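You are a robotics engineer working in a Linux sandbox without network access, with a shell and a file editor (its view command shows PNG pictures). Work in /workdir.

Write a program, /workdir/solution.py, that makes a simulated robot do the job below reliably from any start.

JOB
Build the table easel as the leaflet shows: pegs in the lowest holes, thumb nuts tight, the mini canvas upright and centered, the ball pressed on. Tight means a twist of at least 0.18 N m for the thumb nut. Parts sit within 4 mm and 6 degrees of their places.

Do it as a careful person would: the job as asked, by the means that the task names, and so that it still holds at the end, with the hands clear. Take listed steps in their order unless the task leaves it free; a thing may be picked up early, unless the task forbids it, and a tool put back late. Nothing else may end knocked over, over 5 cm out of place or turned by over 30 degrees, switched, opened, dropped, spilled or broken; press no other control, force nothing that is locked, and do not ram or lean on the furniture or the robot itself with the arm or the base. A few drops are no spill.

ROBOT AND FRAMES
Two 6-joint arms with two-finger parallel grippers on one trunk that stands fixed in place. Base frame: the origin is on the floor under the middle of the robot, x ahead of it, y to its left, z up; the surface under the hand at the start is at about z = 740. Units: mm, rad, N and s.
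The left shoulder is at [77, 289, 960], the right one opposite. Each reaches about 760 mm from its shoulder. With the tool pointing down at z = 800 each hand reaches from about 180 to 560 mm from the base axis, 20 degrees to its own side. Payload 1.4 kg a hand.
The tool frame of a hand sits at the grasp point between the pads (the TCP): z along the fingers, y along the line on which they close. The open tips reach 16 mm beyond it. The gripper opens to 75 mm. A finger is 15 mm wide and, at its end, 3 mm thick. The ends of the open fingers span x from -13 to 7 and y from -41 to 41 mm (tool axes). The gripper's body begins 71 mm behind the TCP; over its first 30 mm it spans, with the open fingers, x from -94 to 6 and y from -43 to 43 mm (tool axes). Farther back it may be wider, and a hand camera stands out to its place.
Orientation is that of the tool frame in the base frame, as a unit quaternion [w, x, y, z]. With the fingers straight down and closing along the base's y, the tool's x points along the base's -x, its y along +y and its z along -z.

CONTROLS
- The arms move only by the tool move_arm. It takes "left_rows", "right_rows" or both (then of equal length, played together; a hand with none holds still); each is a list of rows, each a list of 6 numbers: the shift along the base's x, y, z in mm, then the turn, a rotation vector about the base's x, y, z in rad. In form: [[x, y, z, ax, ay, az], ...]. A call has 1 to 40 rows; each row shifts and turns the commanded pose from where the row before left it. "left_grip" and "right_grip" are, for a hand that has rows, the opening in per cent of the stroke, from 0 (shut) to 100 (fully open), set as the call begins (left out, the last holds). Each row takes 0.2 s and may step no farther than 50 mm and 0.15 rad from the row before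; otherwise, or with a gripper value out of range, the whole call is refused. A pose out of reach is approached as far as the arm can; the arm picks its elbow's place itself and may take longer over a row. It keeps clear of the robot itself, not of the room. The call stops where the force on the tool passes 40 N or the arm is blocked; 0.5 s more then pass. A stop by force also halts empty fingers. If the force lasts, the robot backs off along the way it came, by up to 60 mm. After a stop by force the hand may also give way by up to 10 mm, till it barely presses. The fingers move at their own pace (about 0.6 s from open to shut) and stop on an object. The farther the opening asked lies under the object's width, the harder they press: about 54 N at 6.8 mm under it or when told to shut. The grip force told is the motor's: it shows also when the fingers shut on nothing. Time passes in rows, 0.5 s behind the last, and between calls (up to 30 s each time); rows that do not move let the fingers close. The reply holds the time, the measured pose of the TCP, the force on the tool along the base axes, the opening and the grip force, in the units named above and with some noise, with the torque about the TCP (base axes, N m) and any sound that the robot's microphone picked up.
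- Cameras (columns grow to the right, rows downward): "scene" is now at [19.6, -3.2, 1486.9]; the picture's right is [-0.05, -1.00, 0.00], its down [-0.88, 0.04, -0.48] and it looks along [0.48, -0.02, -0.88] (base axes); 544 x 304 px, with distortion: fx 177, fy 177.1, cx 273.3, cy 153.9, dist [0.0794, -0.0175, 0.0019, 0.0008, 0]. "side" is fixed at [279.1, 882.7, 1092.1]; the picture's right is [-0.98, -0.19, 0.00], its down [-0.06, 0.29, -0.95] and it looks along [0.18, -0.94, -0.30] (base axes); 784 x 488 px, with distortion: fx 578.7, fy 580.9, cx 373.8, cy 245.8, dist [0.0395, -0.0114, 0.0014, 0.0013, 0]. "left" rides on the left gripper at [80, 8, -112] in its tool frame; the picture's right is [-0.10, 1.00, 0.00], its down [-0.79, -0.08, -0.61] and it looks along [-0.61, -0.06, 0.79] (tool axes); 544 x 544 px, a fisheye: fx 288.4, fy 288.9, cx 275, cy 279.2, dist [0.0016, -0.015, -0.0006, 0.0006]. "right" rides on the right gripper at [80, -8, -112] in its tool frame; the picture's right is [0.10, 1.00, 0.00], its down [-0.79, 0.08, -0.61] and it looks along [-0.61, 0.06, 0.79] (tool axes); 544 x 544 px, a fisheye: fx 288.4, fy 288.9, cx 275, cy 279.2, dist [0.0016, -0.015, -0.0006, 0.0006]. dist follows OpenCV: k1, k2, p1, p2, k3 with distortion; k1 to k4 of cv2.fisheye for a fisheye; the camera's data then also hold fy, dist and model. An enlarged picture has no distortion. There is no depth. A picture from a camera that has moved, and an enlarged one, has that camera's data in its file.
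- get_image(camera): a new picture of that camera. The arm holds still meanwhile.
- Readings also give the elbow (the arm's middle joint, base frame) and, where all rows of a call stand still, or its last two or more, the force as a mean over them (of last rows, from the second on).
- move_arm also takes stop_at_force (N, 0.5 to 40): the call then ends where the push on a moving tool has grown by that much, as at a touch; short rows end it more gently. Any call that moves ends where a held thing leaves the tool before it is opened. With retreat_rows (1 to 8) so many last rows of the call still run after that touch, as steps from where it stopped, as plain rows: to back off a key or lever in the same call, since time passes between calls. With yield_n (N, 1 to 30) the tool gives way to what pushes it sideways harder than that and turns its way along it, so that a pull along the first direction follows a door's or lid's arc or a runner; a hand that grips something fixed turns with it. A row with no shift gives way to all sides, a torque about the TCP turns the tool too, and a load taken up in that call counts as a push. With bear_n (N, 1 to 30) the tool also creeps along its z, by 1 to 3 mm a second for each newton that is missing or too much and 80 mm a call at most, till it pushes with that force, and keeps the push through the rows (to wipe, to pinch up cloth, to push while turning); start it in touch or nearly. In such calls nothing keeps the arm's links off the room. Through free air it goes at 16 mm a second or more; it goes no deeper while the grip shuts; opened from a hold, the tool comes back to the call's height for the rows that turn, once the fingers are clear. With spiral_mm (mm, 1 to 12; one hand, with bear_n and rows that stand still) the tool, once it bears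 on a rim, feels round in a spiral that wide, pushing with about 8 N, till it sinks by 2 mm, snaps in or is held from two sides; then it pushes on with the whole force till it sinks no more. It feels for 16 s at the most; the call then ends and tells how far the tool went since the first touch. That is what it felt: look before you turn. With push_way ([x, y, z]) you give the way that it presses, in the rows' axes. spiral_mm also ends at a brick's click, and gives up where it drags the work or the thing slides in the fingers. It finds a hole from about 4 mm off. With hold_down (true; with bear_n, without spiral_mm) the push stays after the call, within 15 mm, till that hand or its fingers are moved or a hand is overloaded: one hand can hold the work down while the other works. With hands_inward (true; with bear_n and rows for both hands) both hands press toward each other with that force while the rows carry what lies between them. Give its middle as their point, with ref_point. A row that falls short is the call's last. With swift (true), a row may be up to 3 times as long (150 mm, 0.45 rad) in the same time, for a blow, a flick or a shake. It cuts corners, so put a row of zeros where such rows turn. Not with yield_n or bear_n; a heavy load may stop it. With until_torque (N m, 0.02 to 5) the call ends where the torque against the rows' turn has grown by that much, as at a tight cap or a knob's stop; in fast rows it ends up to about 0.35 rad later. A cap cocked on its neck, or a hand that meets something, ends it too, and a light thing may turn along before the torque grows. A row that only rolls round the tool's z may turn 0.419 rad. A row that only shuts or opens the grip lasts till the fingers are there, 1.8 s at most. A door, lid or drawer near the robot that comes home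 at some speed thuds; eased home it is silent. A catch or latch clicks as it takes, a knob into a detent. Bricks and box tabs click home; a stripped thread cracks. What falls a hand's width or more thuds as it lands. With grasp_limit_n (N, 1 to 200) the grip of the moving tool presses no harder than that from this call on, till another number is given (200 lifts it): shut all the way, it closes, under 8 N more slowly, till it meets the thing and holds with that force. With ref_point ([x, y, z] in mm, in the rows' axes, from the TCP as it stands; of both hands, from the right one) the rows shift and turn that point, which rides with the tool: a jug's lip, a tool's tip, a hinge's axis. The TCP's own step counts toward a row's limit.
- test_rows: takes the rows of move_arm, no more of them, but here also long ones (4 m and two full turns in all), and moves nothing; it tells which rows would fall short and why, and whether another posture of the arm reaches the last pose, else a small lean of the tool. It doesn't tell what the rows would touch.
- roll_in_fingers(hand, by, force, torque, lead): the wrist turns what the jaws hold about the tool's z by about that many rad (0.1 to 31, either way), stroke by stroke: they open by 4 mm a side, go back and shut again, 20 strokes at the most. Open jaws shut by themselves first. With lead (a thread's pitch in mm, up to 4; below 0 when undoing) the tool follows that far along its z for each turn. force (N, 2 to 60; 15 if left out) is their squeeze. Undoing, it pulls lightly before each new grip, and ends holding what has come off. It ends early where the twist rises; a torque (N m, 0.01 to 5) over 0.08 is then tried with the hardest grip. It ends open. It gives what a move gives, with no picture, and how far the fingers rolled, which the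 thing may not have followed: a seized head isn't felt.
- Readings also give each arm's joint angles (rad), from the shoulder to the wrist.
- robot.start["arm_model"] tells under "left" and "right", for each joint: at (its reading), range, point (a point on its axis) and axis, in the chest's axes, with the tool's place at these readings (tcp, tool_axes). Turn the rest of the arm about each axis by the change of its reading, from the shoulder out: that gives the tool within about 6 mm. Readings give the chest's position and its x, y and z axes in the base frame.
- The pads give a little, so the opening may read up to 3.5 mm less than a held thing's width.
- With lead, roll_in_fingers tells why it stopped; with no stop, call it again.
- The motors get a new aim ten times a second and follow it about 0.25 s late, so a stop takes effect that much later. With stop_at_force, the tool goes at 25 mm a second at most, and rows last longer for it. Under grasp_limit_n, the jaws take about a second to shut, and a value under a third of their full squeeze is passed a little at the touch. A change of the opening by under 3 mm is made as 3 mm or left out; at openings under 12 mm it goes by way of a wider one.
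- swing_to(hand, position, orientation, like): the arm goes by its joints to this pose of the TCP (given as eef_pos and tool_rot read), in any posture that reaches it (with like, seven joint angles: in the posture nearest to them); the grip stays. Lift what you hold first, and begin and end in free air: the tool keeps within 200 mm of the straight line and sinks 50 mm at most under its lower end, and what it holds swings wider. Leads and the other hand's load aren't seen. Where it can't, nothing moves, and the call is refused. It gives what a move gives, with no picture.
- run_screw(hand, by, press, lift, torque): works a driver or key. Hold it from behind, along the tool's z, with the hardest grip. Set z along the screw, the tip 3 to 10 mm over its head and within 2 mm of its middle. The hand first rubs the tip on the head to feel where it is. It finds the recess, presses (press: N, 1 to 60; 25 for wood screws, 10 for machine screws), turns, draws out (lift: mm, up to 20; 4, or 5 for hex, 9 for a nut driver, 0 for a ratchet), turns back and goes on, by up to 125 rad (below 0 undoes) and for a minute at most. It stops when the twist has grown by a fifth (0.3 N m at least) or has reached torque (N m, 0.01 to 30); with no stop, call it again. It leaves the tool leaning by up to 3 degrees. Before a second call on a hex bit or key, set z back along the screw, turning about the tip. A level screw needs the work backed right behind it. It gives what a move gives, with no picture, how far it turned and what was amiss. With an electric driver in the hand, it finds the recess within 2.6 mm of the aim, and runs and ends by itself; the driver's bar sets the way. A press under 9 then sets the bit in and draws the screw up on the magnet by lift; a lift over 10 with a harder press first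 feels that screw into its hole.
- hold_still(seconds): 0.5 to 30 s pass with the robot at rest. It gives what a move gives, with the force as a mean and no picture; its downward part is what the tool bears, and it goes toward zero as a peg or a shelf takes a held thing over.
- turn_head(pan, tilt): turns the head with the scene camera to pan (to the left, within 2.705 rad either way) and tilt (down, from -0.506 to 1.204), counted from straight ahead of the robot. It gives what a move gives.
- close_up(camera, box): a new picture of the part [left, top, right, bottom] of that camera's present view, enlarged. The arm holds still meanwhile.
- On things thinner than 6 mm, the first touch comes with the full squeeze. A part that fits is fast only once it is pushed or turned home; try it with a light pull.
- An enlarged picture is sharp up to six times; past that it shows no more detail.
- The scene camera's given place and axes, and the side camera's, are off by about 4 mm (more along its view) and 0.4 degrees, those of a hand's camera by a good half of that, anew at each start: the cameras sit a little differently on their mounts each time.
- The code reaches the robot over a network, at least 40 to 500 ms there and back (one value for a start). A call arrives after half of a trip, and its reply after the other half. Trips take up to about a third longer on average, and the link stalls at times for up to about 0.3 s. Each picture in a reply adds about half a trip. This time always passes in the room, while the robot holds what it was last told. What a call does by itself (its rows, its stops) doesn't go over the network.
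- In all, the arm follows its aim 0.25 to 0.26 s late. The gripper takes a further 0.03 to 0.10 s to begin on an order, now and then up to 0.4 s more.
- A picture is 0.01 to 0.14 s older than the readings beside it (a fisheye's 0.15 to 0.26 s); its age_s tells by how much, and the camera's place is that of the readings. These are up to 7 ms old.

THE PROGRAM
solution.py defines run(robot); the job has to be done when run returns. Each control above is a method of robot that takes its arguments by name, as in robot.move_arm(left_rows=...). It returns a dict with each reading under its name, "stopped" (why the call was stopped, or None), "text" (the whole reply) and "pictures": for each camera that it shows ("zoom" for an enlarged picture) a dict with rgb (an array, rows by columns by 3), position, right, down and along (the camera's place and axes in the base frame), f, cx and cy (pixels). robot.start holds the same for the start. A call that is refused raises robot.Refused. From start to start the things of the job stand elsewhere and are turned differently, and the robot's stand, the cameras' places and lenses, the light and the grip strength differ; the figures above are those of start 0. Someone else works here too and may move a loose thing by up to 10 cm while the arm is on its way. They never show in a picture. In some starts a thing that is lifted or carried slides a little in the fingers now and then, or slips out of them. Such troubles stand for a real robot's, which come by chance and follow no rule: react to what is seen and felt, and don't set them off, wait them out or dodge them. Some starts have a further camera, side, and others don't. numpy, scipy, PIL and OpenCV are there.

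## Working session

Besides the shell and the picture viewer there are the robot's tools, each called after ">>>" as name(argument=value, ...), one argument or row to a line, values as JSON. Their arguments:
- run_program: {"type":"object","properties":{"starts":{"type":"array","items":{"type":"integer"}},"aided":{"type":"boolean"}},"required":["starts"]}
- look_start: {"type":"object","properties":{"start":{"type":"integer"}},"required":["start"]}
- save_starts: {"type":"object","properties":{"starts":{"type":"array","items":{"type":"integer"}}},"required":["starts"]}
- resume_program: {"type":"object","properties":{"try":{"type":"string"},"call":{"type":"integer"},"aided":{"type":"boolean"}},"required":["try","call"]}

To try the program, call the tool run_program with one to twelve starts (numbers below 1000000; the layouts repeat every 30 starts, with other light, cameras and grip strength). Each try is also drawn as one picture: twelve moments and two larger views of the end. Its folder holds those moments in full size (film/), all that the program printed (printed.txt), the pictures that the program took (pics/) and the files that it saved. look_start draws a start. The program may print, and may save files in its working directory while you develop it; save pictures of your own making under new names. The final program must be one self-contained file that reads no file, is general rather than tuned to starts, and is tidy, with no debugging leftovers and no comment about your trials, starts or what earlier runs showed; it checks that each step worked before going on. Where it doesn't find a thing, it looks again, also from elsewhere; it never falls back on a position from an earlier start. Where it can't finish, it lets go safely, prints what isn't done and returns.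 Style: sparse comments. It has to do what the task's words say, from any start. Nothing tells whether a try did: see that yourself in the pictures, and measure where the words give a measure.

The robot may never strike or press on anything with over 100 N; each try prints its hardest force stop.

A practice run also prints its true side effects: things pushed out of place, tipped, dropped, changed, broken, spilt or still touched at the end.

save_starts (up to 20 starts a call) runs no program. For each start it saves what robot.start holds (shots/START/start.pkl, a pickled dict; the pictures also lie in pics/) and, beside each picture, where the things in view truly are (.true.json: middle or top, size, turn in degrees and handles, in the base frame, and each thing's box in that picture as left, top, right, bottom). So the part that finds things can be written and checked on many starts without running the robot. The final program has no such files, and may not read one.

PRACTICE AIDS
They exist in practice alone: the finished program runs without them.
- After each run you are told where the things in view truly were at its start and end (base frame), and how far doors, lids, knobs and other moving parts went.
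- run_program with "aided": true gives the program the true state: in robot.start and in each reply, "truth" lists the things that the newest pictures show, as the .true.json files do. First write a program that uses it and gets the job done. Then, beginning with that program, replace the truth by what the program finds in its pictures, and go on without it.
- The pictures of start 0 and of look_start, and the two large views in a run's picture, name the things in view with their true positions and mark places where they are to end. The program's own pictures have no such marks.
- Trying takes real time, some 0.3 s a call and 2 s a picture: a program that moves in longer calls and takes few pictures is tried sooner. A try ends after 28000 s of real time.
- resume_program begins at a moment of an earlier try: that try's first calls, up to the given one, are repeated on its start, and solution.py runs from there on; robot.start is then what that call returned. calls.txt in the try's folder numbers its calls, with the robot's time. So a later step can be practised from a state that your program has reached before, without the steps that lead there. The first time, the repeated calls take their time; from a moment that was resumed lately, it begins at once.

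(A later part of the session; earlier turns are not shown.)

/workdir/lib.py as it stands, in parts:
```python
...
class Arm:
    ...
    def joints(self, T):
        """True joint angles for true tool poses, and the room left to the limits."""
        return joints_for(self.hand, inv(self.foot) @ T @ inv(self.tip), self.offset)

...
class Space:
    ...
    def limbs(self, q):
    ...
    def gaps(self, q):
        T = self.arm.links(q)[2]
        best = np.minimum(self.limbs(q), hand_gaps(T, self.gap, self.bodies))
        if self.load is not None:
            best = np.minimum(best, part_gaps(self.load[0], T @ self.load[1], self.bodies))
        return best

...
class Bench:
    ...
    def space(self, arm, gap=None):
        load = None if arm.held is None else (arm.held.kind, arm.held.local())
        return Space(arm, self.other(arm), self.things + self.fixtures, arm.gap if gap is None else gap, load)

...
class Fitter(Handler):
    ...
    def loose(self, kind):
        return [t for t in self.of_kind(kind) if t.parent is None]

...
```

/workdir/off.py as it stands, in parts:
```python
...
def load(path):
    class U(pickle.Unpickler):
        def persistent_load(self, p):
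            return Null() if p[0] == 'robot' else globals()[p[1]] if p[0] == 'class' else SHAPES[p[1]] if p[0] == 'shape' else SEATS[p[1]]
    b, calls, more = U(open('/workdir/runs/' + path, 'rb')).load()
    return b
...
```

```bash
cd /workdir && cat src/i_grips.py src/i_plot.py src/m_site.py
```

```text
# ---------------------------------------------------------------- where parts are held and where they go

PAD = 8.0
ALL_ROUND = [rot(EZ * a) @ EY for a in np.arange(12) * math.pi / 12]

# Pad point, closing direction, width and dislike, all in the part's own axes.
GRIPS = {
    "base": [(apply(BEAM, (x, 0, -9)), BEAM[:3, 1], 34, abs(x) / 30) for x in (-35, 0, 35)]
    + [((k * 94, 15, 13), EX, 22, 4) for k in (-1, 1)] + [((0, 68.5, 12), EY, 22, 4)],
    "upright": [((0, 0, z), y, 16, (z - 72) / 60) for z in (72, 95, 125) for y in (EX, EY)],
    "peg": [((0, 0, z), y, 14, 0) for z in (3, 6.5) for y in ALL_ROUND[::2]] + [((0, 0, 19), EZ, 38, 3)],
    "ledge": [((x, 0, 12), EY, 56, (x / 36) ** 2) for x in (-90, -44, 0, 44, 90)]
    + [((x, 15, 10), EZ, 20, 2) for x in (-40, 0, 40)],
    "rail": [((x, 0, 8), y, w, abs(x) / 30) for x in (-55, -25, 0, 25, 55) for y, w in ((EY, 29), (EZ, 16))],
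    "nut": [((0, 0, z), y, 26, (11 - z) / 2) for z in (7, 11) for y in ALL_ROUND] + [((0, 0, 7), EZ, 14, 2)],
    "mast": [((0, 0, z), y, w, abs(z - 128) / 60) for z in (128, 185, 210) for y, w in ((EX, 22), (EY, 12))],
    "canvas": [((x, 0, 133), EY, 18, abs(x) / 35) for x in (-80, -55, -33, 0, 33, 55, 80)],
    "clamp": [((0, y, 19), EX, 50, (y / 24) ** 2) for y in (-23, -12, 0, 12, 23)]
    + [((x, 0, 19), EY, 58, 1 + abs(x) / 18) for x in (-18, 0, 18)] + [((0, -12, 17), EZ, 20, 2)],
    "ball": [((0, 0, 11), y, 26, 0) for y in ALL_ROUND],
}


def clears_table(T):
    behind_tips = HAND_POINTS[:, 2] < -12
    return table_gaps(HAND_POINTS[behind_tips], HAND_RADII[behind_tips], T) > 3


def grips_for(thing, rough):
    """Tool poses in the part's axes as the fingers come in and once they are shut, with widths and dislikes."""
    T = thing.world()
    down, found = -T[2, :3], []
    skews, pitches = [(0, 0)], np.arange(-8, 9) * 7.5
    if rough:
        pitches = np.r_[pitches, np.outer((-1, 1), (41, 47.5, 50, 52, 55)).ravel()]
        skews += [(k * a, 0) for k in (-1, 1) for a in (12, 24, 32, 40, 47)[:5 if thing.kind == "canvas" else 2]]
        skews += [(0, k * 22) for k in (-1, 1) if thing.kind != "canvas"]
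    for point, y, width, dislike in GRIPS[thing.kind]:
        if abs(down @ y) > 0.3:
            continue
        z = unit(down - (down @ y) * np.asarray(y))
        for pitch in pitches * DEG:
            for k in (-1, 1):
                shut = frame(point, rot(np.asarray(y) * pitch) @ z, k * np.asarray(y))
                for lean, twist in skews:
                    skew = pose(R=rot(np.cross(y, z) * lean * DEG) @ rot(z * twist * DEG))
                    coming = shift(*point) @ skew @ inv(shift(*point)) @ shut
                    found.append((coming, shut, width, dislike + abs(pitch) + (abs(lean) + abs(twist)) / 5))
    if not found:
        raise Trouble(f"the {thing.kind} lies so that it can't be taken")
    coming, shut, width, dislike = (np.array(v) for v in zip(*found))
    tips = [(x, y, PAD) for x in (-6, 6) for y in (-1, 1)] * np.c_[np.ones(len(width)), width / 2 + 6,
                                                                   np.ones(len(width))][:, None]
    lowest = apply(T @ coming, tips)[..., 2].min(1) - TABLE
    back = np.maximum(0, 2 - lowest) / np.maximum(-(T @ coming)[:, 2, 2], 0.1)
    for G in (coming, shut):
        G[:, :3, 3] -= G[:, :3, 2] * (PAD + back[:, None])
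    ok = (back < 9) & clears_table(T @ coming)
    return coming[ok], shut[ok], width[ok], (dislike + back / 4)[ok]


# How far beside its mouth a part still goes in, and how far it may stand out once it is home.
CAPTURE = dict(upright=1.7, peg=1.3, ledge=2, rail=1.1, nut=1, mast=2.5, canvas=1.6, clamp=2, ball=1.2)
HIGHEST = dict(upright=1.6, peg=1.9, ledge=2, rail=1.6, nut=2.5, mast=2, canvas=2.2, clamp=2.5, ball=2.5)


class Seat:
    """A part's place on the easel: its equivalent poses in the beam's axes, and the straight way in.

    mouths are the distances from the seat at which its leading point (beam axes, when seated) enters something;
    play is how loosely it sits, about that point; tell is how far from there a camera best sees whether it is home.
    """

    def __init__(self, kind, T, turns, lead, mouths, play, travel=None, out=EZ, side=0):
        self.kind, self.lead, self.mouths, self.play = kind, np.array(lead, float), mouths, play
        self.travel, self.out, self.side, self.capture = travel or mouths[0], out, side, CAPTURE[kind]
        self.span, self.tell = 110 if kind in ("ledge", "rail", "canvas") else 0, 230 if kind == "mast" else 10
        self.details = (-SOCKET_X, SOCKET_X) if kind == "rail" else ()
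        self.poses = np.array([T @ turn(EZ, 2 * math.pi * i / turns) for i in range(turns)])
        stops = np.linspace(0, self.travel + 8, max(4, int(self.travel / 22) + 1))
        self.ways = np.stack([moved(self.poses, out * s) for s in stops], 1)

    def runs(self, shut, width):
        """The different runs of the tool (beam axes) for these grips, a grip of each, and the run by grip and pose."""
        grip, way = np.indices((len(shut), len(self.poses))).reshape(2, -1)
        first, which = distinct(np.c_[(self.poses[way] @ shut[grip]).reshape(-1, 16), width[grip]])
        return self.ways[way[first]] @ shut[grip[first], None], grip[first], which.reshape(len(shut), -1)


def easel_seats():
    hole, shoulder, stud, dowel = (z - SOCKET_DEPTH for z in (42, 148.4, 176, 256))
    ledge, rail_top, foot = hole + 7, shoulder + 16, -SOCKET_DEPTH
    sides = list(enumerate((-SOCKET_X, SOCKET_X)))
    return ([Seat("upright", shift(x, 0, foot), 2, (x, 0, foot), [SOCKET_DEPTH], (0.15, 0.15, 0.4, 0.7, 0.7, 1), side=i)
             for i, x in sides]
            + [Seat("peg", shift(x, -21.2, hole) @ turn(EX, -math.pi / 2), 36, (x, 16.8, hole), [24.8],
                    (0.3, 0.3, 1.5, 1.5, 1.5, 0), out=-EY, side=i) for i, x in sides]
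            + [Seat("ledge", shift(0, -LEDGE_HOLES, ledge), 1, (0, 0, ledge), [shoulder - ledge],
                    (0.7, 0.7, 0.7, 2.5, 0.4, 0.5), stud - ledge),
               Seat("rail", shift(0, 0, shoulder), 2, (0, 0, shoulder), [stud - shoulder],
                    (1.2, 1.5, 0.4, 1, 0.3, 0.7))]
            + [Seat("nut", shift(x, 0, rail_top), 24, (x, 0, rail_top), [stud - rail_top],
                    (1, 1.5, 1.5, 1, 1, 0), side=i) for i, x in sides]
            + [Seat("mast", shift(0, 0, foot), 2, (0, 0, foot), [z - foot for z in (rail_top, ledge + 20, 0)],
                    (0.2, 0.2, 0.5, 0.6, 0.5, 0.8)),
               Seat("canvas", shift(0, -25.7, ledge + 12), 1, (0, -25.7, ledge + 12), [8], (2, 1.5, 0.6, 2, 0.3, 0.7)),
               Seat("clamp", shift(0, -CLAMP_HOLE, ledge + 155), 1, (0, 0, ledge + 162), [dowel - 8.5 - ledge - 162, 7],
                    (1.5, 2, 1.5, 2, 1, 2), dowel - ledge - 155),
               Seat("ball", shift(0, 0, dowel - 8.5), 24, (0, 0, dowel - 8.5), [8.5], (1.5, 2, 1.5, 0, 0, 0))])


SEATS = easel_seats()


# ---------------------------------------------------------------- finding things on the table

CELL, CORNER = 1.5, np.array([120.0, -620.0])
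GROUND = np.dstack(np.meshgrid(CORNER[0] + CELL * np.arange(560), CORNER[1] + CELL * np.arange(940), TABLE,
                               indexing="ij")).astype(np.float32)
HUES = {WOOD: (8, 28), BRASS: (8, 29), BROWN: (28, 39), RED: (39, 62), BLUE: (-178, -145)}
KIT = dict(base=1, ledge=1, rail=1, clamp=1, upright=2, mast=1, nut=2, ball=1, peg=2, block=1, canvas=1)

# The turns in which each part can rest on the table, the usual one first.
AS_IS, OVER, ON_BACK, ON_FRONT = (turn(EX, a * DEG) for a in (0, 180, -90, 90))
ON_SIDE = turn(EY, 90 * DEG)
RESTS = dict(upright=[ON_BACK, ON_SIDE], peg=[ON_BACK, AS_IS], ledge=[AS_IS, OVER, ON_BACK, ON_FRONT],
             rail=[AS_IS, ON_BACK], nut=[AS_IS, OVER, ON_BACK], mast=[ON_BACK, ON_SIDE],
             canvas=[AS_IS, ON_BACK, ON_FRONT], clamp=[AS_IS, OVER, ON_BACK, ON_FRONT, ON_SIDE, OVER @ ON_SIDE])


def on_table(kind, T):
    shape = SHAPES[kind]
    return moved(T, (*-apply(T, shape.centre)[:2], TABLE - apply(T, shape.verts)[:, 2].min()))


def resting(kind):
    return [shift(z=TABLE)] if kind == "base" else [on_table(kind, R) for R in RESTS.get(kind, [AS_IS])]


def grown(mask, cells):
    return cv2.dilate(mask.astype(np.uint8), cv2.getStructuringElement(cv2.MORPH_ELLIPSE, (2 * cells + 1,) * 2)) > 0


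def closed(mask, cells):
    return ~grown(~grown(mask, cells), cells)


class Plot:
    """Pictures from one camera position, laid flat on the table and sorted by colour."""

    def __init__(self, views):
        self.views, self.eye = views, views[0].node.world()[:3, 3]
        rgb, self.unknown = np.zeros(GROUND.shape, np.float32), np.ones(GROUND.shape[:2], bool)
        for view in views:
            own = apply(inv(view.node.world()), GROUND.reshape(-1, 3)).reshape(GROUND.shape)
            uv = view.pixels(own).astype(np.float32)
            inside = ((uv > 0) & (uv < (view.w - 1, view.h - 1))).all(2) & (own[..., 2] > 0.3 * norm(own, axis=2))
            rgb[inside] = cv2.remap(view.smooth, uv, None, cv2.INTER_LINEAR)[inside]
            self.unknown &= ~inside
        red, green, blue = rgb.transpose(2, 0, 1)
        # Bright wood burns out in red.
        rgb[..., 0] = np.where(red > 235, np.maximum(red, 1.65 * green - 0.65 * blue), red)
        middle = ~self.unknown & (np.abs(GROUND[..., 0] - 470) < 160) & (np.abs(GROUND[..., 1] - 100) < 500)
        dull = rgb[middle & (np.ptp(rgb, axis=2) < 0.25 * rgb.max(2)) & (rgb.max(2) > 50)]
        table = np.median(dull, 0) if len(dull) else 120
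        rgb = cv2.GaussianBlur(rgb, (3, 3), 0.6) / table
        a, b = ((rgb[..., 0] - rgb[..., k]) / (rgb.sum(2) + 0.2) for k in (2, 1))
        vivid, hue, light = np.hypot(a, b), np.arctan2(b, a) / DEG, rgb.mean(2)
        self.tinted = {t: (vivid > 0.11) & (hue > low) & (hue < high) for t, (low, high) in HUES.items()}
        self.tinted[WHITE] = (vivid < 0.11) & (light > min(1.33, 236 / np.mean(table)))
        self.tinted[BLACK] = light < 0.33
        self.grey = (vivid < 0.045) & (light > 0.78) & (light < 1.25)

    def cells(self, points):
        """Where points show on the plot, as column and row."""
        scale = (self.eye[2] - TABLE) / np.maximum(self.eye[2] - points[..., 2:], 20)
        return ((self.eye[:2] + (points[..., :2] - self.eye[:2]) * scale - CORNER) / CELL)[..., ::-1]

    def outline(self, hulls, T, size=GROUND.shape[:2], origin=0, step=1):
        mask = np.zeros(size, np.uint8)
        for hull in hulls:
            corners = ((self.cells(apply(T, hull)) - origin) / step * 8).round().astype(np.int32)
            cv2.fillConvexPoly(mask, cv2.convexHull(corners), 1, shift=3)
        return mask > 0

    def cover(self, body, margin=2):
        self.unknown |= grown(self.outline(body.shape.hulls, body.world()), margin)

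    def table_limits(self):
        """The x of the table's near edge, and the y of its right and left edges."""
        def run_end(share, start, way):
            bare = np.r_[share[start::way], 0] > 0.12
            return start + way * bare.argmin()

        near = run_end(self.grey[:, 180:720].mean(1), 230, -1)
        across = self.grey[near + 6:near + 260].mean(0)
        return CORNER[0] + CELL * near, *(CORNER[1] + CELL * run_end(across, 420, way) for way in (-1, 1))

    def leaflet(self):
        """A wedge behind the lower edge of the large white sheet."""
        white = closed(self.tinted[WHITE] & ~self.unknown, 2)
        _, labels, stats, _ = cv2.connectedComponentsWithStats(white.astype(np.uint8))
        if len(stats) < 2 or stats[1:, 4].max() < 2500:
            return None
        hull = cv2.convexHull(np.argwhere(labels == 1 + stats[1:, 4].argmax()).astype(np.int32))
        corners = CORNER + CELL * cv2.approxPolyDP(hull, 6, True)[:, 0]
        a, b = max(zip(corners, np.roll(corners, 1, 0)), key=lambda e: abs(e[0] - e[1])[1] - 0.8 * (e[0] + e[1])[0])
        along = unit(np.r_[b - a, 0])
        back = np.cross(along, EZ) * np.sign(along[1])
        ends = [np.r_[p, TABLE] + along * k for p, k in ((a, -12), (b, 12))]
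        return Node(np.eye(4), shape=Shape(WHITE).solid([p + back * d + EZ * z for p in ends
                                                         for d, z in ((-3, 0), (135, 275), (230, 0))]).done())

    def matches(self, hulls, rest, patch):
        """Poses in which the hulls' outline agrees with the patch, with scores of up to 1, the best first."""
        patch = closed(patch & ~self.unknown, 2)
        points = np.vstack(hulls)
        centre = (points.min(0) + points.max(0)) / 2
        radius, height = norm(points - centre, axis=1).max(), apply(rest, centre)[2]
        rest = moved(rest, -apply(rest, centre) * (1, 1, 0))
        step, found = 2 if radius > 60 else 1, []
        layers = [np.where(self.unknown, 0, np.where(patch, 1, np.where(self.tinted[BLACK], 0.3, -1))), patch]
        layers = [cv2.blur(m.astype(np.float32), (step, step))[::step, ::step] for m in layers]
        area = self.outline(hulls, shift(450) @ rest).sum()
        _, _, stats, middles = cv2.connectedComponentsWithStats(patch.astype(np.uint8))
        blobs = np.flatnonzero(stats[1:, 4] > 0.3 * area) + 1
        for i in sorted(blobs, key=lambda i: abs(math.log(stats[i, 4] / area)))[:5]:
            xy = self.eye[:2] + (CORNER + CELL * middles[i, ::-1] - self.eye[:2]) * (self.eye[2] - height) / (
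                self.eye[2] - TABLE)
            for yaw in np.linspace(0, 2 * math.pi, int(np.clip(radius / 4, 6, 30)) * 4, endpoint=False):
                found.append(self._slide(hulls, shift(*xy) @ turn(EZ, yaw) @ rest, height, layers, stats[i], step))
            if max(score for score, _ in found) > 0.8:
                break
        return sorted(found, key=lambda f: -f[0])

    def _slide(self, hulls, T, height, layers, stats, step):
        """Slides one outline over one blob."""
        spread = self.cells(apply(T, np.vstack(hulls))) / step
        origin = np.floor(spread.min(0)) - 4
        size = np.minimum(np.ceil(spread.max(0)) + 5 - origin, 500).astype(int)
        body = self.outline(hulls, T, size[::-1], origin * step, step)
        ring = grown(body, 4 // step + 1) & ~grown(body, 1)
        spare = np.maximum(size - stats[2:4] // step, 0) + 3
        low, span = stats[:2] // step - spare, stats[2:4] // step + 2 * spare
        window = np.float32([[1, 0, -low[0]], [0, 1, -low[1]]])
        inside, around = (cv2.matchTemplate(cv2.warpAffine(layer, window, tuple(span)), np.float32(m), cv2.TM_CCORR)
                          / max(1, m.sum()) for layer, m in zip(layers, (body, ring)))
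        _, score, _, at = cv2.minMaxLoc(inside - 0.8 * around)
        d = (low + at - origin)[::-1] * step * CELL * (self.eye[2] - height) / (self.eye[2] - TABLE)
        return score, moved(T, (*d, 0))

    def find(self, kind, others, least):
        """The best likeness of a part among the patches that nothing explains yet, checked against the edges."""
        shape, tried = SHAPES[kind], []
        hulls = [h for h, tint in zip(shape.hulls, shape.tints) if tint == shape.tint]
        patch = self.tinted[shape.tint] | (self.tinted[BLUE] | self.tinted[BLACK]) * (kind == "canvas")
        for i, rest in enumerate(resting(kind)):
            found, poses = self.matches(hulls, rest, patch), []
            for score, T in found:
                likely = score > max(0.35, found[0][0] - 0.15)
                if likely and len(poses) < 4 and not any(alike(kind, T, P) for P in poses):
                    poses.append(T)
                    thing = new_thing(kind, T, 3, 350 / shape.radius)
                    Fit(self.views, [thing], others, 9, 1)
                    fit = Fit(self.views, [thing], others, 4, 2)
                    log("   try", kind, i, round(score, 2), T[:2, 3], round(yaw_of(T) / DEG), round(fit.likeness(thing), 2))
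                    if fit.quality(thing) > 0.5:
                        tried.append((fit.likeness(thing) + score / 2 + 0.06 * (i == 0), thing))
        merit, thing = max(tried, key=lambda t: t[0], default=(0, None))
        log("   merit", kind, merit)
        return new_thing(kind, thing.world(), 4, 0.7) if merit > least else None

    def share(self, body, mask):
        """How much of the body's outline is in the mask."""
        return mask[self.outline(body.shape.hulls, body.world())].mean()


def alike(kind, A, B):
    """Whether two poses of a part differ by little, or only by a turn that leaves it the same."""
    if norm(apply(A, SHAPES[kind].centre) - apply(B, SHAPES[kind].centre)) > 12:
        return False
    same = (A[:3, :3] * B[:3, :3]).sum(0)
    same[0] = abs(same[0]) if kind in ("rail", "block", "upright", "mast") else same[0]
    return same[2] > 0.85 and (kind in ("peg", "nut", "ball") or same[0] > 0.85)


# ---------------------------------------------------------------- choosing where the easel is built

STAGING = 2.0
YARD = Shape(GREY).box((-125, 125), (-107, 107), (0, 60)).done()


def built_before(seat, T):
    """Stand-ins for the easel on a base at T as it is when the seat's turn comes."""
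    return [Node(T, shape=SHAPES["base"])] + [Node(T @ BEAM @ s.poses[0], shape=SHAPES[s.kind])
                                              for s in SEATS[:SEATS.index(seat)]]


class Planner(Fastener):
    def menu(self, seat):
        """Runs of tool poses (base's axes) that seat a part clear of the easel, their openings, and costs by arm."""
        thing, on_table = self.of_kind(seat.kind)[-seat.side], shift(0, 0, TABLE)
        coming, shut, width, dislike = grips_for(thing, seat.kind == "canvas")
        taking = np.array([self.pick_costs(a, thing, coming, opening(coming, shut, width), dislike) for a in self.arms])
        if seat.kind != "canvas":
            taking = np.minimum(taking, dislike + STAGING)
        runs, grip, which = seat.runs(shut, width)
        runs, gaps, cost = BEAM @ runs, np.minimum(75, width[grip] + 10), np.full((2, len(runs)), NEVER)
        for row, values in zip(cost, taking):
            np.minimum.at(row, which, values[:, None] + 0 * which)
        keep = np.flatnonzero((cost.min(0) < NEVER) & (runs[:, 0, 2, 2] < 0.3))
        keep = keep[np.argsort(cost.min(0)[keep] + self.rng.uniform(0, 2, len(keep)))[:600]]
        for gap in np.unique(gaps[keep]):
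            k = keep[gaps[keep] == gap]
            clear = hand_gaps((on_table @ runs[k]).reshape(-1, 4, 4), gap, built_before(seat, on_table), 5)
            cost[:, k] += strain(clear.reshape(len(k), -1).min(1), 7, 1)
        keep = keep[cost.min(0)[keep] < NEVER][:220]
        return runs[keep], gaps[keep], cost[:, keep]

    def movables(self):
        return [t for t in self.things if t.kind in GRIPS and t.kind not in ("base", "canvas") and t.parent is None]

    def far_parts(self, bodies, cost):
        """The far parts that cost more than that to take from among the bodies."""
        return [t for t in self.movables() if self.distance(middle(t)) > 560 and self.taking_cost(t, bodies) > cost]

    def clear(self, area):
        for thing in self.movables():
            if part_gaps(thing.kind, thing.world()[None], [area], False)[0] < 0:
                self.clear_away(thing)

    def hemmed_in(self, thing):
        """Whether the easel, once it has grown, would keep the hands from a part."""
        seat = [s for s in SEATS if s.kind == thing.kind][-1]
        later = self.taking_cost(thing, [t for t in self.things if t.kind != "base"] + built_before(seat, self.site))
        return later > 8 and later > self.taking_cost(thing) + 4

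    def sites(self):
        """Poses of the base from which every part can be seated, and their costs."""
        grid = [(x, y, a) for x in np.arange(self.edge + 100, 560, 20) for y in np.arange(-200, 241, 25)
                for a in np.arange(24) * 15 * DEG]
        T = np.array([shift(x, y, TABLE) @ turn(EZ, a) for x, y, a in grid] + [self.base().world()])
        T = T[apply(T, CLOUDS["base"])[..., 0].min(1) > self.edge + 3]
        fixed = [t for t in self.things if t.kind in ("holder", "block", "canvas")] + self.fixtures
        cost = strain(part_gaps("base", T, fixed + [self.lane()], False), 40, 10)
        for thing in self.far_parts(self.things, 12):
            inward = unit(min((self.shoulders() - middle(thing)) * (1, 1, 0), key=norm))
            track = [Node(moved(thing.world(), s * inward), shape=thing.shape) for s in (50, 100, 150)]
            cost += np.minimum(8, strain(part_gaps("base", T, track, False), 40, 10))
        for thing in self.movables():
            own = apply(np.linalg.inv(T), apply(thing.world(), CLOUDS[thing.kind][::3]))
            cost += 1.2 * (np.abs(own[..., :2]) < YARD.high[:2]).all(2).any(1)
        menus = {seat: self.menu(seat) for seat in SEATS}
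        for seat in sorted(SEATS, key=lambda s: len(menus[s][0])):
            T, cost = T[cost < NEVER], cost[cost < NEVER]
            runs, _, extra = menus[seat]
            for k in batches(len(T), 100):
                ends = T[k, None, None] @ runs[:, [0, -1]]
                by_arm = [self.reach_cost(a, ends) + e for a, e in zip(self.arms, extra)]
                cost[k] += np.min(by_arm, (0, 2), initial=NEVER)
        best = np.argsort(cost)[:40]
        T, cost = T[best], cost[best]
        for i in np.flatnonzero(cost < NEVER):
            for seat, (runs, gaps, extra) in menus.items():
                free, hindered = [], []
                for arm, e in zip(self.arms, extra):
                    plain = self.reach_cost(arm, T[i] @ runs) + e
                    k = np.argsort(plain)[:12]
                    poses = (T[i] @ runs[k]).reshape(-1, 4, 4)
                    limbs = Space(arm, None, built_before(seat, T[i]) + fixed, 0).limbs(arm.joints(poses)[0]) + 4
                    clear = np.minimum(limbs, hand_gaps(poses, gaps[k].max(), fixed + [PLATFORM], NEVER))
                    free.append(plain.min())
                    hindered.append((plain[k] + strain(clear.reshape(len(k), -1).min(1), 20, 4)).min())
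                cost[i] += min(hindered) - min(free)
        return T[cost < NEVER], cost[cost < NEVER]

    def carry(self, thing, plan):
        if plan is None:
            raise Trouble(f"the {thing.kind} can't be moved")
        self.pick(thing, plan)
        self.put_down(plan.arm, plan.goal)

    def bring_near(self):
        """Drags in the parts that are too far away to be gripped, and tells whether there were any."""
        for count in range(6):
            plans = [(self.drag_plan(t), t) for t in self.far_parts([self.base()], 22)]
            plan, thing = min(plans, key=lambda p: p[0].cost, default=(None, None))
            if not plans or plan.cost >= NEVER:
                break
            self.drag(thing, plan)
            self.survey()
        return count > 0

    def clear_away(self, thing):
        spots, crowding = self.spots(thing)
        near = norm(apply(spots, [thing.shape.centre])[:, 0, :2] - self.site[:2, 3], axis=1)
        cost = crowding + np.maximum(0, 260 - near) / 50
        best = np.argsort(cost)[:60]
        self.carry(thing, self.transfer_plan(thing, spots[best], cost[best]))

    def make_site(self):
        """Clears the place chosen for the easel, sets the base down there and leaves every part within reach."""
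        if self.site is None:
            T, cost = self.sites()
            if not len(T):
                raise Trouble("there is no place to build the easel")
            self.site = T[np.argmin(cost - 1.5 * np.isclose(T, self.base().world()).all((1, 2)))]
            self.reserved = [Node(self.site, shape=YARD), self.lane()]
            log("SITE", self.site[:3, 3], yaw_of(self.site) / DEG, cost.min())
        self.clear(self.reserved[0])
        self.free_parts()
        self.move_base()
        self.bring_near()
        self.free_parts()

    def free_parts(self):
        for thing in self.movables():
            if self.hemmed_in(thing):
                log("HEMMED", thing.kind)
                self.clear_away(thing)

    def move_base(self):
        base = self.base()
        for _ in range(4):
            d = gap_between(base.world(), self.site)
            if norm(d[:2]) < 14 and abs(d[5]) < 6 * DEG:
                return
            plan = self.transfer_plan(base, self.site[None], np.zeros(1))
            log("BASE", plan and (plan.arm.hand, plan.cost))
            if plan is None or plan.cost > 12:
                spots = np.array([moved(self.site @ turn(EZ, a * 20 * DEG), (x, y, 0)) for a in range(18)
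                                  for x in (0, 40) for y in (-60, 0, 60)])
                spots = spots[apply(spots, CLOUDS["base"])[..., 0].min(1) > self.edge]
                cost = strain(part_gaps("base", spots, [t for t in self.things if t is not base], False), 25, 8)
                halfway = self.transfer_plan(base, spots, cost + np.abs(gap_between(spots, self.site)[:, 5]))
                log("HALFWAY", halfway and (halfway.arm.hand, halfway.cost))
                plan = halfway if plan is None or halfway and halfway.cost + 5 < plan.cost else plan
            self.carry(base, plan)
            self.look_at(plan.arm, base, 10)
        raise Trouble("the base can't be brought to its place")
```

```bash
cd /workdir && sed -n '294,298p;340,344p' runs/062_start118/calls.txt | cut -c1-300; cat off.py; cat dev_head.py
```

```text
294 672.0 s close_up
295 674.0 s move_arm
296 674.2 s close_up
297 676.1 s move_arm
298 678.0 s move_arm
340 760.4 s move_arm
341 760.6 s close_up
342 762.6 s move_arm
343 763.9 s move_arm
344 765.4 s move_arm
exec(open('/workdir/fake.py').read())
from PIL import Image
class Null:
    calls=0
    class Refused(Exception): pass
def save(*a,**k): pass
def load(path):
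    class U(pickle.Unpickler):
        def persistent_load(self, p):
            return Null() if p[0] == 'robot' else globals()[p[1]] if p[0] == 'class' else SHAPES[p[1]] if p[0] == 'shape' else SEATS[p[1]]
    b, calls, more = U(open('/workdir/runs/' + path, 'rb')).load()
    return b
def pic_of(d,call):
    calls=[l.split() for l in open(f'/workdir/runs/{d}/calls.txt')]
    pc=[int(c[0]) for c in calls if c[3] in('close_up','get_image')]
    pics=sorted([p for p in glob.glob(f'/workdir/runs/{d}/pics/*.png') if not p.split('/')[-1].startswith('000_')],key=lambda p:int(p.split('/')[-1].split('_')[0]))
    p=dict(zip(pc[len(pc)-len(pics):],pics))[call]
    j=json.load(open(p[:-4]+'.json')); j['rgb']=np.array(Image.open(p).convert('RGB'))
    return View(j)
def write(*ims): cv2.imwrite('/workdir/tmp/a.png',np.hstack(ims)[...,::-1])

import pickle, time, traceback
LOG = open("log.txt", "w")
np.set_printoptions(precision=2, suppress=True, linewidth=200)
def log(*a):
    print(*a, file=LOG, flush=True)
NAMES={'easel base':'base','easel upright':'upright','ledge peg':'peg','canvas ledge':'ledge','cross rail':'rail','thumb nut':'nut','easel mast':'mast','mini canvas':'canvas','canvas clamp':'clamp','mast ball':'ball','canvas holder':'holder','peg holder':'block'}
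def truth_pose(t):
    T=pose(t['centre'],rot(EZ*t['yaw']*DEG)@rot(EX*t['tilt']*DEG))
    if t['name']=='mini canvas': return T@turn(EX,-math.pi/2)@shift(0,0,-75)
    if t['name']=='ledge peg': T=T@turn(EX,math.pi)
    return T@shift(0,0,-t['size'][2]/2)
def aided(robot, cls=None):
    b = (cls or Planner)(Spy(robot))
    b.things = [new_thing(NAMES[t['name']], truth_pose(t), 1, 1) for t in robot.start['truth'] if t['name'] in NAMES]
    b.of_kind('base')[0].loosen()
    x = b.of_kind('block')[0].T[0, 3] + 340
    b.edge = x - 340 - 95
    b.fixtures = [Node(np.eye(4), shape=Shape(WHITE).solid([(x + a, y, z) for y in (-400, 300) for a, z in ((0, 740), (150, 1010), (250, 740))]).done())]
    for a in b.arms: b.aim_camera(a)
    for a in b.arms: a.follow([PARKED])
    return b

class Spy:
    def __init__(self, robot, calls=0):
        self.__dict__.update(r=robot, calls=calls, start=robot.start, Refused=robot.Refused, last=None, known={})
    def __getattr__(self, name):
        f = getattr(self.r, name)
        def call(**kw):
            self.calls += 1
            r = f(**kw); self.last = r
            if name in ('get_image', 'close_up'):
                for k in {t['name'] for t in r.get('truth', [])}: self.known[k] = [t for t in r['truth'] if t['name'] == k]
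            extra = [l for l in r['text'].split('\n') if not l.startswith(('time', 'left_', 'right_', 'chest', 'head', 'left j', 'right j', 'picture', 'truth', 'stops so far')) and l.strip()]
            if extra and name not in ('get_image', 'close_up'): log('   #', self.calls, name, *extra)
            return r
        return call
class _P(pickle.Pickler):
    def persistent_id(self, o):
        if isinstance(o, Spy): return ('robot',)
        if isinstance(o, type) and globals().get(o.__name__) is o and o.__module__ == __name__: return ('class', o.__name__)
        if isinstance(o, Shape):
            for k, s in SHAPES.items():
                if s is o: return ('shape', k)
        if isinstance(o, Seat): return ('seat', SEATS.index(o))
def save(tag, b, **more):
    with open(f'state_{tag}.pkl', 'wb') as f: _P(f).dump((b, b.robot.calls, more))
    log('SAVED', tag, 'call', b.robot.calls)
def load(robot, path):
    spy = Spy(robot)
    class U(pickle.Unpickler):
        def persistent_load(self, p):
            return spy if p[0] == 'robot' else globals()[p[1]] if p[0] == 'class' else SHAPES[p[1]] if p[0] == 'shape' else SEATS[p[1]]
    b, spy.calls, more = U(open('/workdir/runs/' + path, 'rb')).load()
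    b.__dict__.setdefault("aligned", True)
    return b, more
def truth(b, *kinds):
    return [(NAMES[t['name']], t['centre'], t['yaw'], t['tilt']) for t in b.robot.get_image(camera='scene')['truth'] if NAMES.get(t['name']) in kinds]
SHOWN = [0]
def show(fit, views):
    ims = []
    for view in views:
        im = view.rgb.copy()
        for t in fit.traces:
            if t.view is not view: continue
            for p, h in zip(t.uv + t.offsets()[:, None] * t.across, t.hit):
                cv2.circle(im, tuple(int(round(c * 16)) for c in p), 12, (0, 255, 0) if h > .3 else (255, 0, 255), -1, cv2.LINE_AA, 4)
        ims.append(cv2.resize(im, (544, 544)) if im.shape[:2] != (544, 544) else im)
    SHOWN[0] += 1
    cv2.imwrite(f'w{SHOWN[0]:03d}.jpg', np.hstack(ims)[..., ::-1]); log('     shown', SHOWN[0])
def judge(b, n, fresh=False):
    if fresh and 'truth' in b.robot.start: b.robot.get_image(camera='scene')
    T = b.robot.known
    if 'easel base' not in T: return ''
    seat = SEATS[n]; t = T['easel base'][0]
    beam = truth_pose(t) @ BEAM
    want = apply(seat.poses[0], SHAPES[seat.kind].centre)
    c = [apply(inv(beam), t['centre']) - want for name, ts in T.items() if NAMES.get(name) == seat.kind for t in ts]
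    return f"{seat.kind}{np.round(min(c, key=norm), 0).astype(int).tolist()}".replace(' ', '') if c else seat.kind + '?'
```

```bash
cd /workdir && cat > t_tmp.py <<'E'
exec(open('/workdir/off.py').read())
for tag in ('t282','t297','t316','t329','t342','t355'):
    b = load(f'062_start118/state_{tag}.pkl')
    arm = b.arms[1]
    peg = b.loose('peg')[0]
    G = b.failed_grips[-1]
    q, room = arm.joints(G)
    print(tag, 'q', arm.q, 'T', arm.T[:3,3], arm.T[:3,2], 'force', arm.force, 'goal q', q, 'room', room, 'clear', b.space(arm).gaps(arm.q[None]), b.space(arm).limbs(arm.q[None]))
E
python t_tmp.py
```

```text
t282 q [0.43 1.36 0.77 0.16 1.66 0.09] T [693.76 -37.7  756.16] [ 0.73  0.23 -0.64] force [4.11 2.01 0.01] goal q [0.43 1.36 0.76 0.17 1.65 0.09] room 0.17652329812519724 clear [1.37] [71.61]
t297 q [0.43 1.45 0.52 0.28 1.67 0.1 ] T [713.22 -29.26 778.29] [ 0.76  0.24 -0.61] force [-8.7 -3.2  1. ] goal q [0.43 1.46 0.55 0.28 1.66 0.09] room 0.0605348314306417 clear [14.83] [59.54]
t316 q [0.43 1.44 0.55 0.26 1.66 0.1 ] T [710.85 -31.55 773.02] [ 0.75  0.24 -0.61] force [-6.6 -2.8  0.6] goal q [0.43 1.47 0.54 0.28 1.65 0.09] room 0.058515830127386724 clear [11.68] [60.73]
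t329 q [0.43 1.45 0.52 0.26 1.67 0.1 ] T [715.92 -30.48 780.69] [ 0.77  0.24 -0.59] force [-7.02 -2.82 17.37] goal q [0.43 1.47 0.53 0.29 1.66 0.09] room 0.05575147824928479 clear [16.88] [59.96]
t342 q [0.43 1.46 0.46 0.24 1.66 0.1 ] T [727.82 -23.48 803.81] [ 0.8   0.26 -0.54] force [-5.07 -1.89 13.93] goal q [0.43 1.47 0.53 0.29 1.66 0.09] room 0.053646899249458785 clear [20.67] [58.82]
t355 q [0.43 1.46 0.51 0.26 1.67 0.1 ] T [715.27 -31.26 778.36] [ 0.77  0.24 -0.6 ] force [-6.71 -1.55 15.93] goal q [0.43 1.48 0.52 0.29 1.66 0.09] room 0.051258124262309364 clear [15.22] [59.28]
```

```bash
cd /workdir; cat src/e_parts.py
```

```text
# ---------------------------------------------------------------- the kit and the gripper

TABLE = 740.0
BEAM = shift(0, -22.67, 45) @ turn(EX, -10 * DEG)
SOCKET_X, SOCKET_DEPTH = 65.0, 24.0
LEDGE_HOLES, CLAMP_HOLE = 13.7, 13.0
BALL_RINGS = (-50.3, -25, 0, 30, 60, 88)


def eased_box(xs, ys, zs, c=0.8):
    corners = np.array([(x, y, z) for x in xs for y in ys for z in zs], float)
    return [p - np.sign(p - corners.mean(0)) * c * (1 - e) for p in corners for e in np.eye(3)]


def kit_shapes():
    base = Shape(WOOD).box((-105, 105), (-17, 17), (-30, 0), T=BEAM).slot(11.25, 6.25, BEAM)
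    base.solid(eased_box((-83.3, 83.3), (57.7, 79.4), (5.5, 18.5)), smooth=0.5)
    ledge = Shape(WOOD).box((-110, 110), (-0.8, 28), (0, 20)).box((-110, 110), (-28, -0.8), (0, 12))
    ledge.box((-110, 110), (-28, -22), (12, 19.6)).slot(11.9, 6.85, shift(0, LEDGE_HOLES, 20))
    rail = Shape(WOOD).box((-85, 85), (-14.5, 14.5), (0, 16)).slot(11.85, 6.7, shift(0, 0, 16))
    clamp = Shape(WOOD).box((-25, 25), (-29, 29), (7, 27)).slot(11.7, 6.6, shift(0, CLAMP_HOLE, 27))
    clamp.slot(11.7, 6.6, shift(0, CLAMP_HOLE, 7) @ turn(EX, math.pi))
    upright = Shape(WOOD).bar([(6.5, 6.5, 0), (8, 8, 3.1), (8, 8, 145), (6.8, 6.8, 148.4)], smooth=0.8)
    upright.lathe([(2.8, 148.4), (2.8, 176)], n=12, tint=STEEL)
    holder = Shape(BLUE).box((-110, 110), (-10, 10), (0, 6), seen=False)
    for k in (-1, 1):
        base.solid(eased_box((k * 83.3, k * 105), (-87.4, 87.4), (3.8, 20.6)), smooth=0.5)
        base.slot(8.25, 8.25, BEAM @ shift(k * SOCKET_X))
        ledge.slot(8.8, 8.8, shift(k * SOCKET_X, LEDGE_HOLES, 20))
        rail.slot(3.7, 3.7, shift(k * SOCKET_X, 0, 16))
        clamp.box((-25, 25), (k * 23.2, k * 29), (0, 7))
        holder.box((-110, 110), (k * 10, k * 35), (0, 30))
        for z in (42, 62, 82):
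            upright.bore(3, shift(0, k * 8, z) @ turn(EX, -k * math.pi / 2))
    mast = Shape(BROWN).bar([(8.1, 3.5, 0), (11, 6, 7), (11, 6, 245.8), (9.4, 4.4, 247.5)], smooth=0.8)
    mast.lathe([(3.9, 247.5), (3.9, 256)], n=16)
    peg = Shape(RED).lathe([(7, 0), (7, 13.2)]).lathe([(2.75, 13.2), (2.75, 35), (1.7, 38)], n=16)
    nut = Shape(BRASS).lathe([(12.7, 4.2), (12.7, 13.3), (12, 14)], n=24, smooth=0.8)
    nut.lathe([(7.7, 0), (7.7, 4.2)]).bore(3.2, shift(0, 0, 14))
    ball = Shape(RED).lathe([(13 * math.cos(a), 10 + 13 * math.sin(a)) for a in np.radians(BALL_RINGS)], n=24)
    ball.bore(4, turn(EX, math.pi))
    canvas = Shape(WHITE).box((-100, 100), (-8.9, 8.9), (0, 150)).box((-68.5, 68.5), (9, 9.05), (31.5, 118.5))
    for k, tint in ((-1, BLUE), (1, WOOD)):
        canvas.box((-100, 100), (k * 8.9, k * 9), (0, 150), tint=tint, seen=False)
        canvas.seam((-100, -6, 75 + k * 75), (100, -6, 75 + k * 75), k * EZ)
        canvas.seam((k * 100, -6, 0), (k * 100, -6, 150), k * EX)
        for z in (33, 117):
            canvas.seam((k * 100, -6, z), (k * 100, 8.9, z), k * EX)
    block = Shape(BLUE).box((-40, 40), (-20, 20), (0, 30))
    shapes = dict(base=base, upright=upright, peg=peg, ledge=ledge, rail=rail, nut=nut, mast=mast, canvas=canvas,
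                  clamp=clamp, ball=ball, holder=holder, block=block)
    return {name: s.done() for name, s in shapes.items()}


def finger_shape(gap, sides=(-1, 1), end=3):
    sections = [(15.95, -6, 0.3, 3.3), (-8.9, -25.4, 0.4, 7.55), (-41.5, -57.6, 3.4, 21.3), (-57, -98, 3.4, 24)]
    s = Shape(BLACK)
    for k in sides:
        for i in range(end):
            s.solid([(x, k * (gap / 2 + y), z) for z, rear, inner, outer in sections[i:i + 2]
                     for x in (rear, 5.7) for y in (inner, outer)], smooth=-1, seen=i < 2)
    return s.done()


def hand_cloud():
    """Balls that cover the gripper: centres, their shift per mm of opening, and radii."""
    body = Shape(BLACK).box((-90, 2), (-40, 40), (-83, -62)).box((-87, -77), (-7, 7), (-105, -83))
    body.lathe([(25, -185), (25, -83)], T=shift(-44)).box((-20, 80), (-5, 5), (-123, -121))
    body.box((79, 95), (-14, 14), (-126, -108))
    pieces = [(body.done().cloud(14), 0, 7)]
    for k in (-1, 1):
        whole = finger_shape(0, [k]).cloud(12)
        pieces += [(finger_shape(0, [k], 1).cloud(6), k, 0), (whole[whole[:, 2] < -12], k, 1.5)]
    return (np.vstack([p for p, _, _ in pieces]), np.concatenate([np.full(len(p), k / 2) for p, k, _ in pieces]),
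            np.concatenate([np.full(len(p), float(r)) for p, _, r in pieces]))


SHAPES = kit_shapes()
CLOUDS = {name: s.cloud(max(7.0, s.radius / 9)) for name, s in SHAPES.items()}
HAND_BODY = Shape(BLACK).box((-98, 7), (-45, 45), (-90, -57)).lathe([(31, -230), (31, -90)], n=8, T=shift(-44)).done()
HAND_POINTS, HAND_SLIDE, HAND_RADII = hand_cloud()
```

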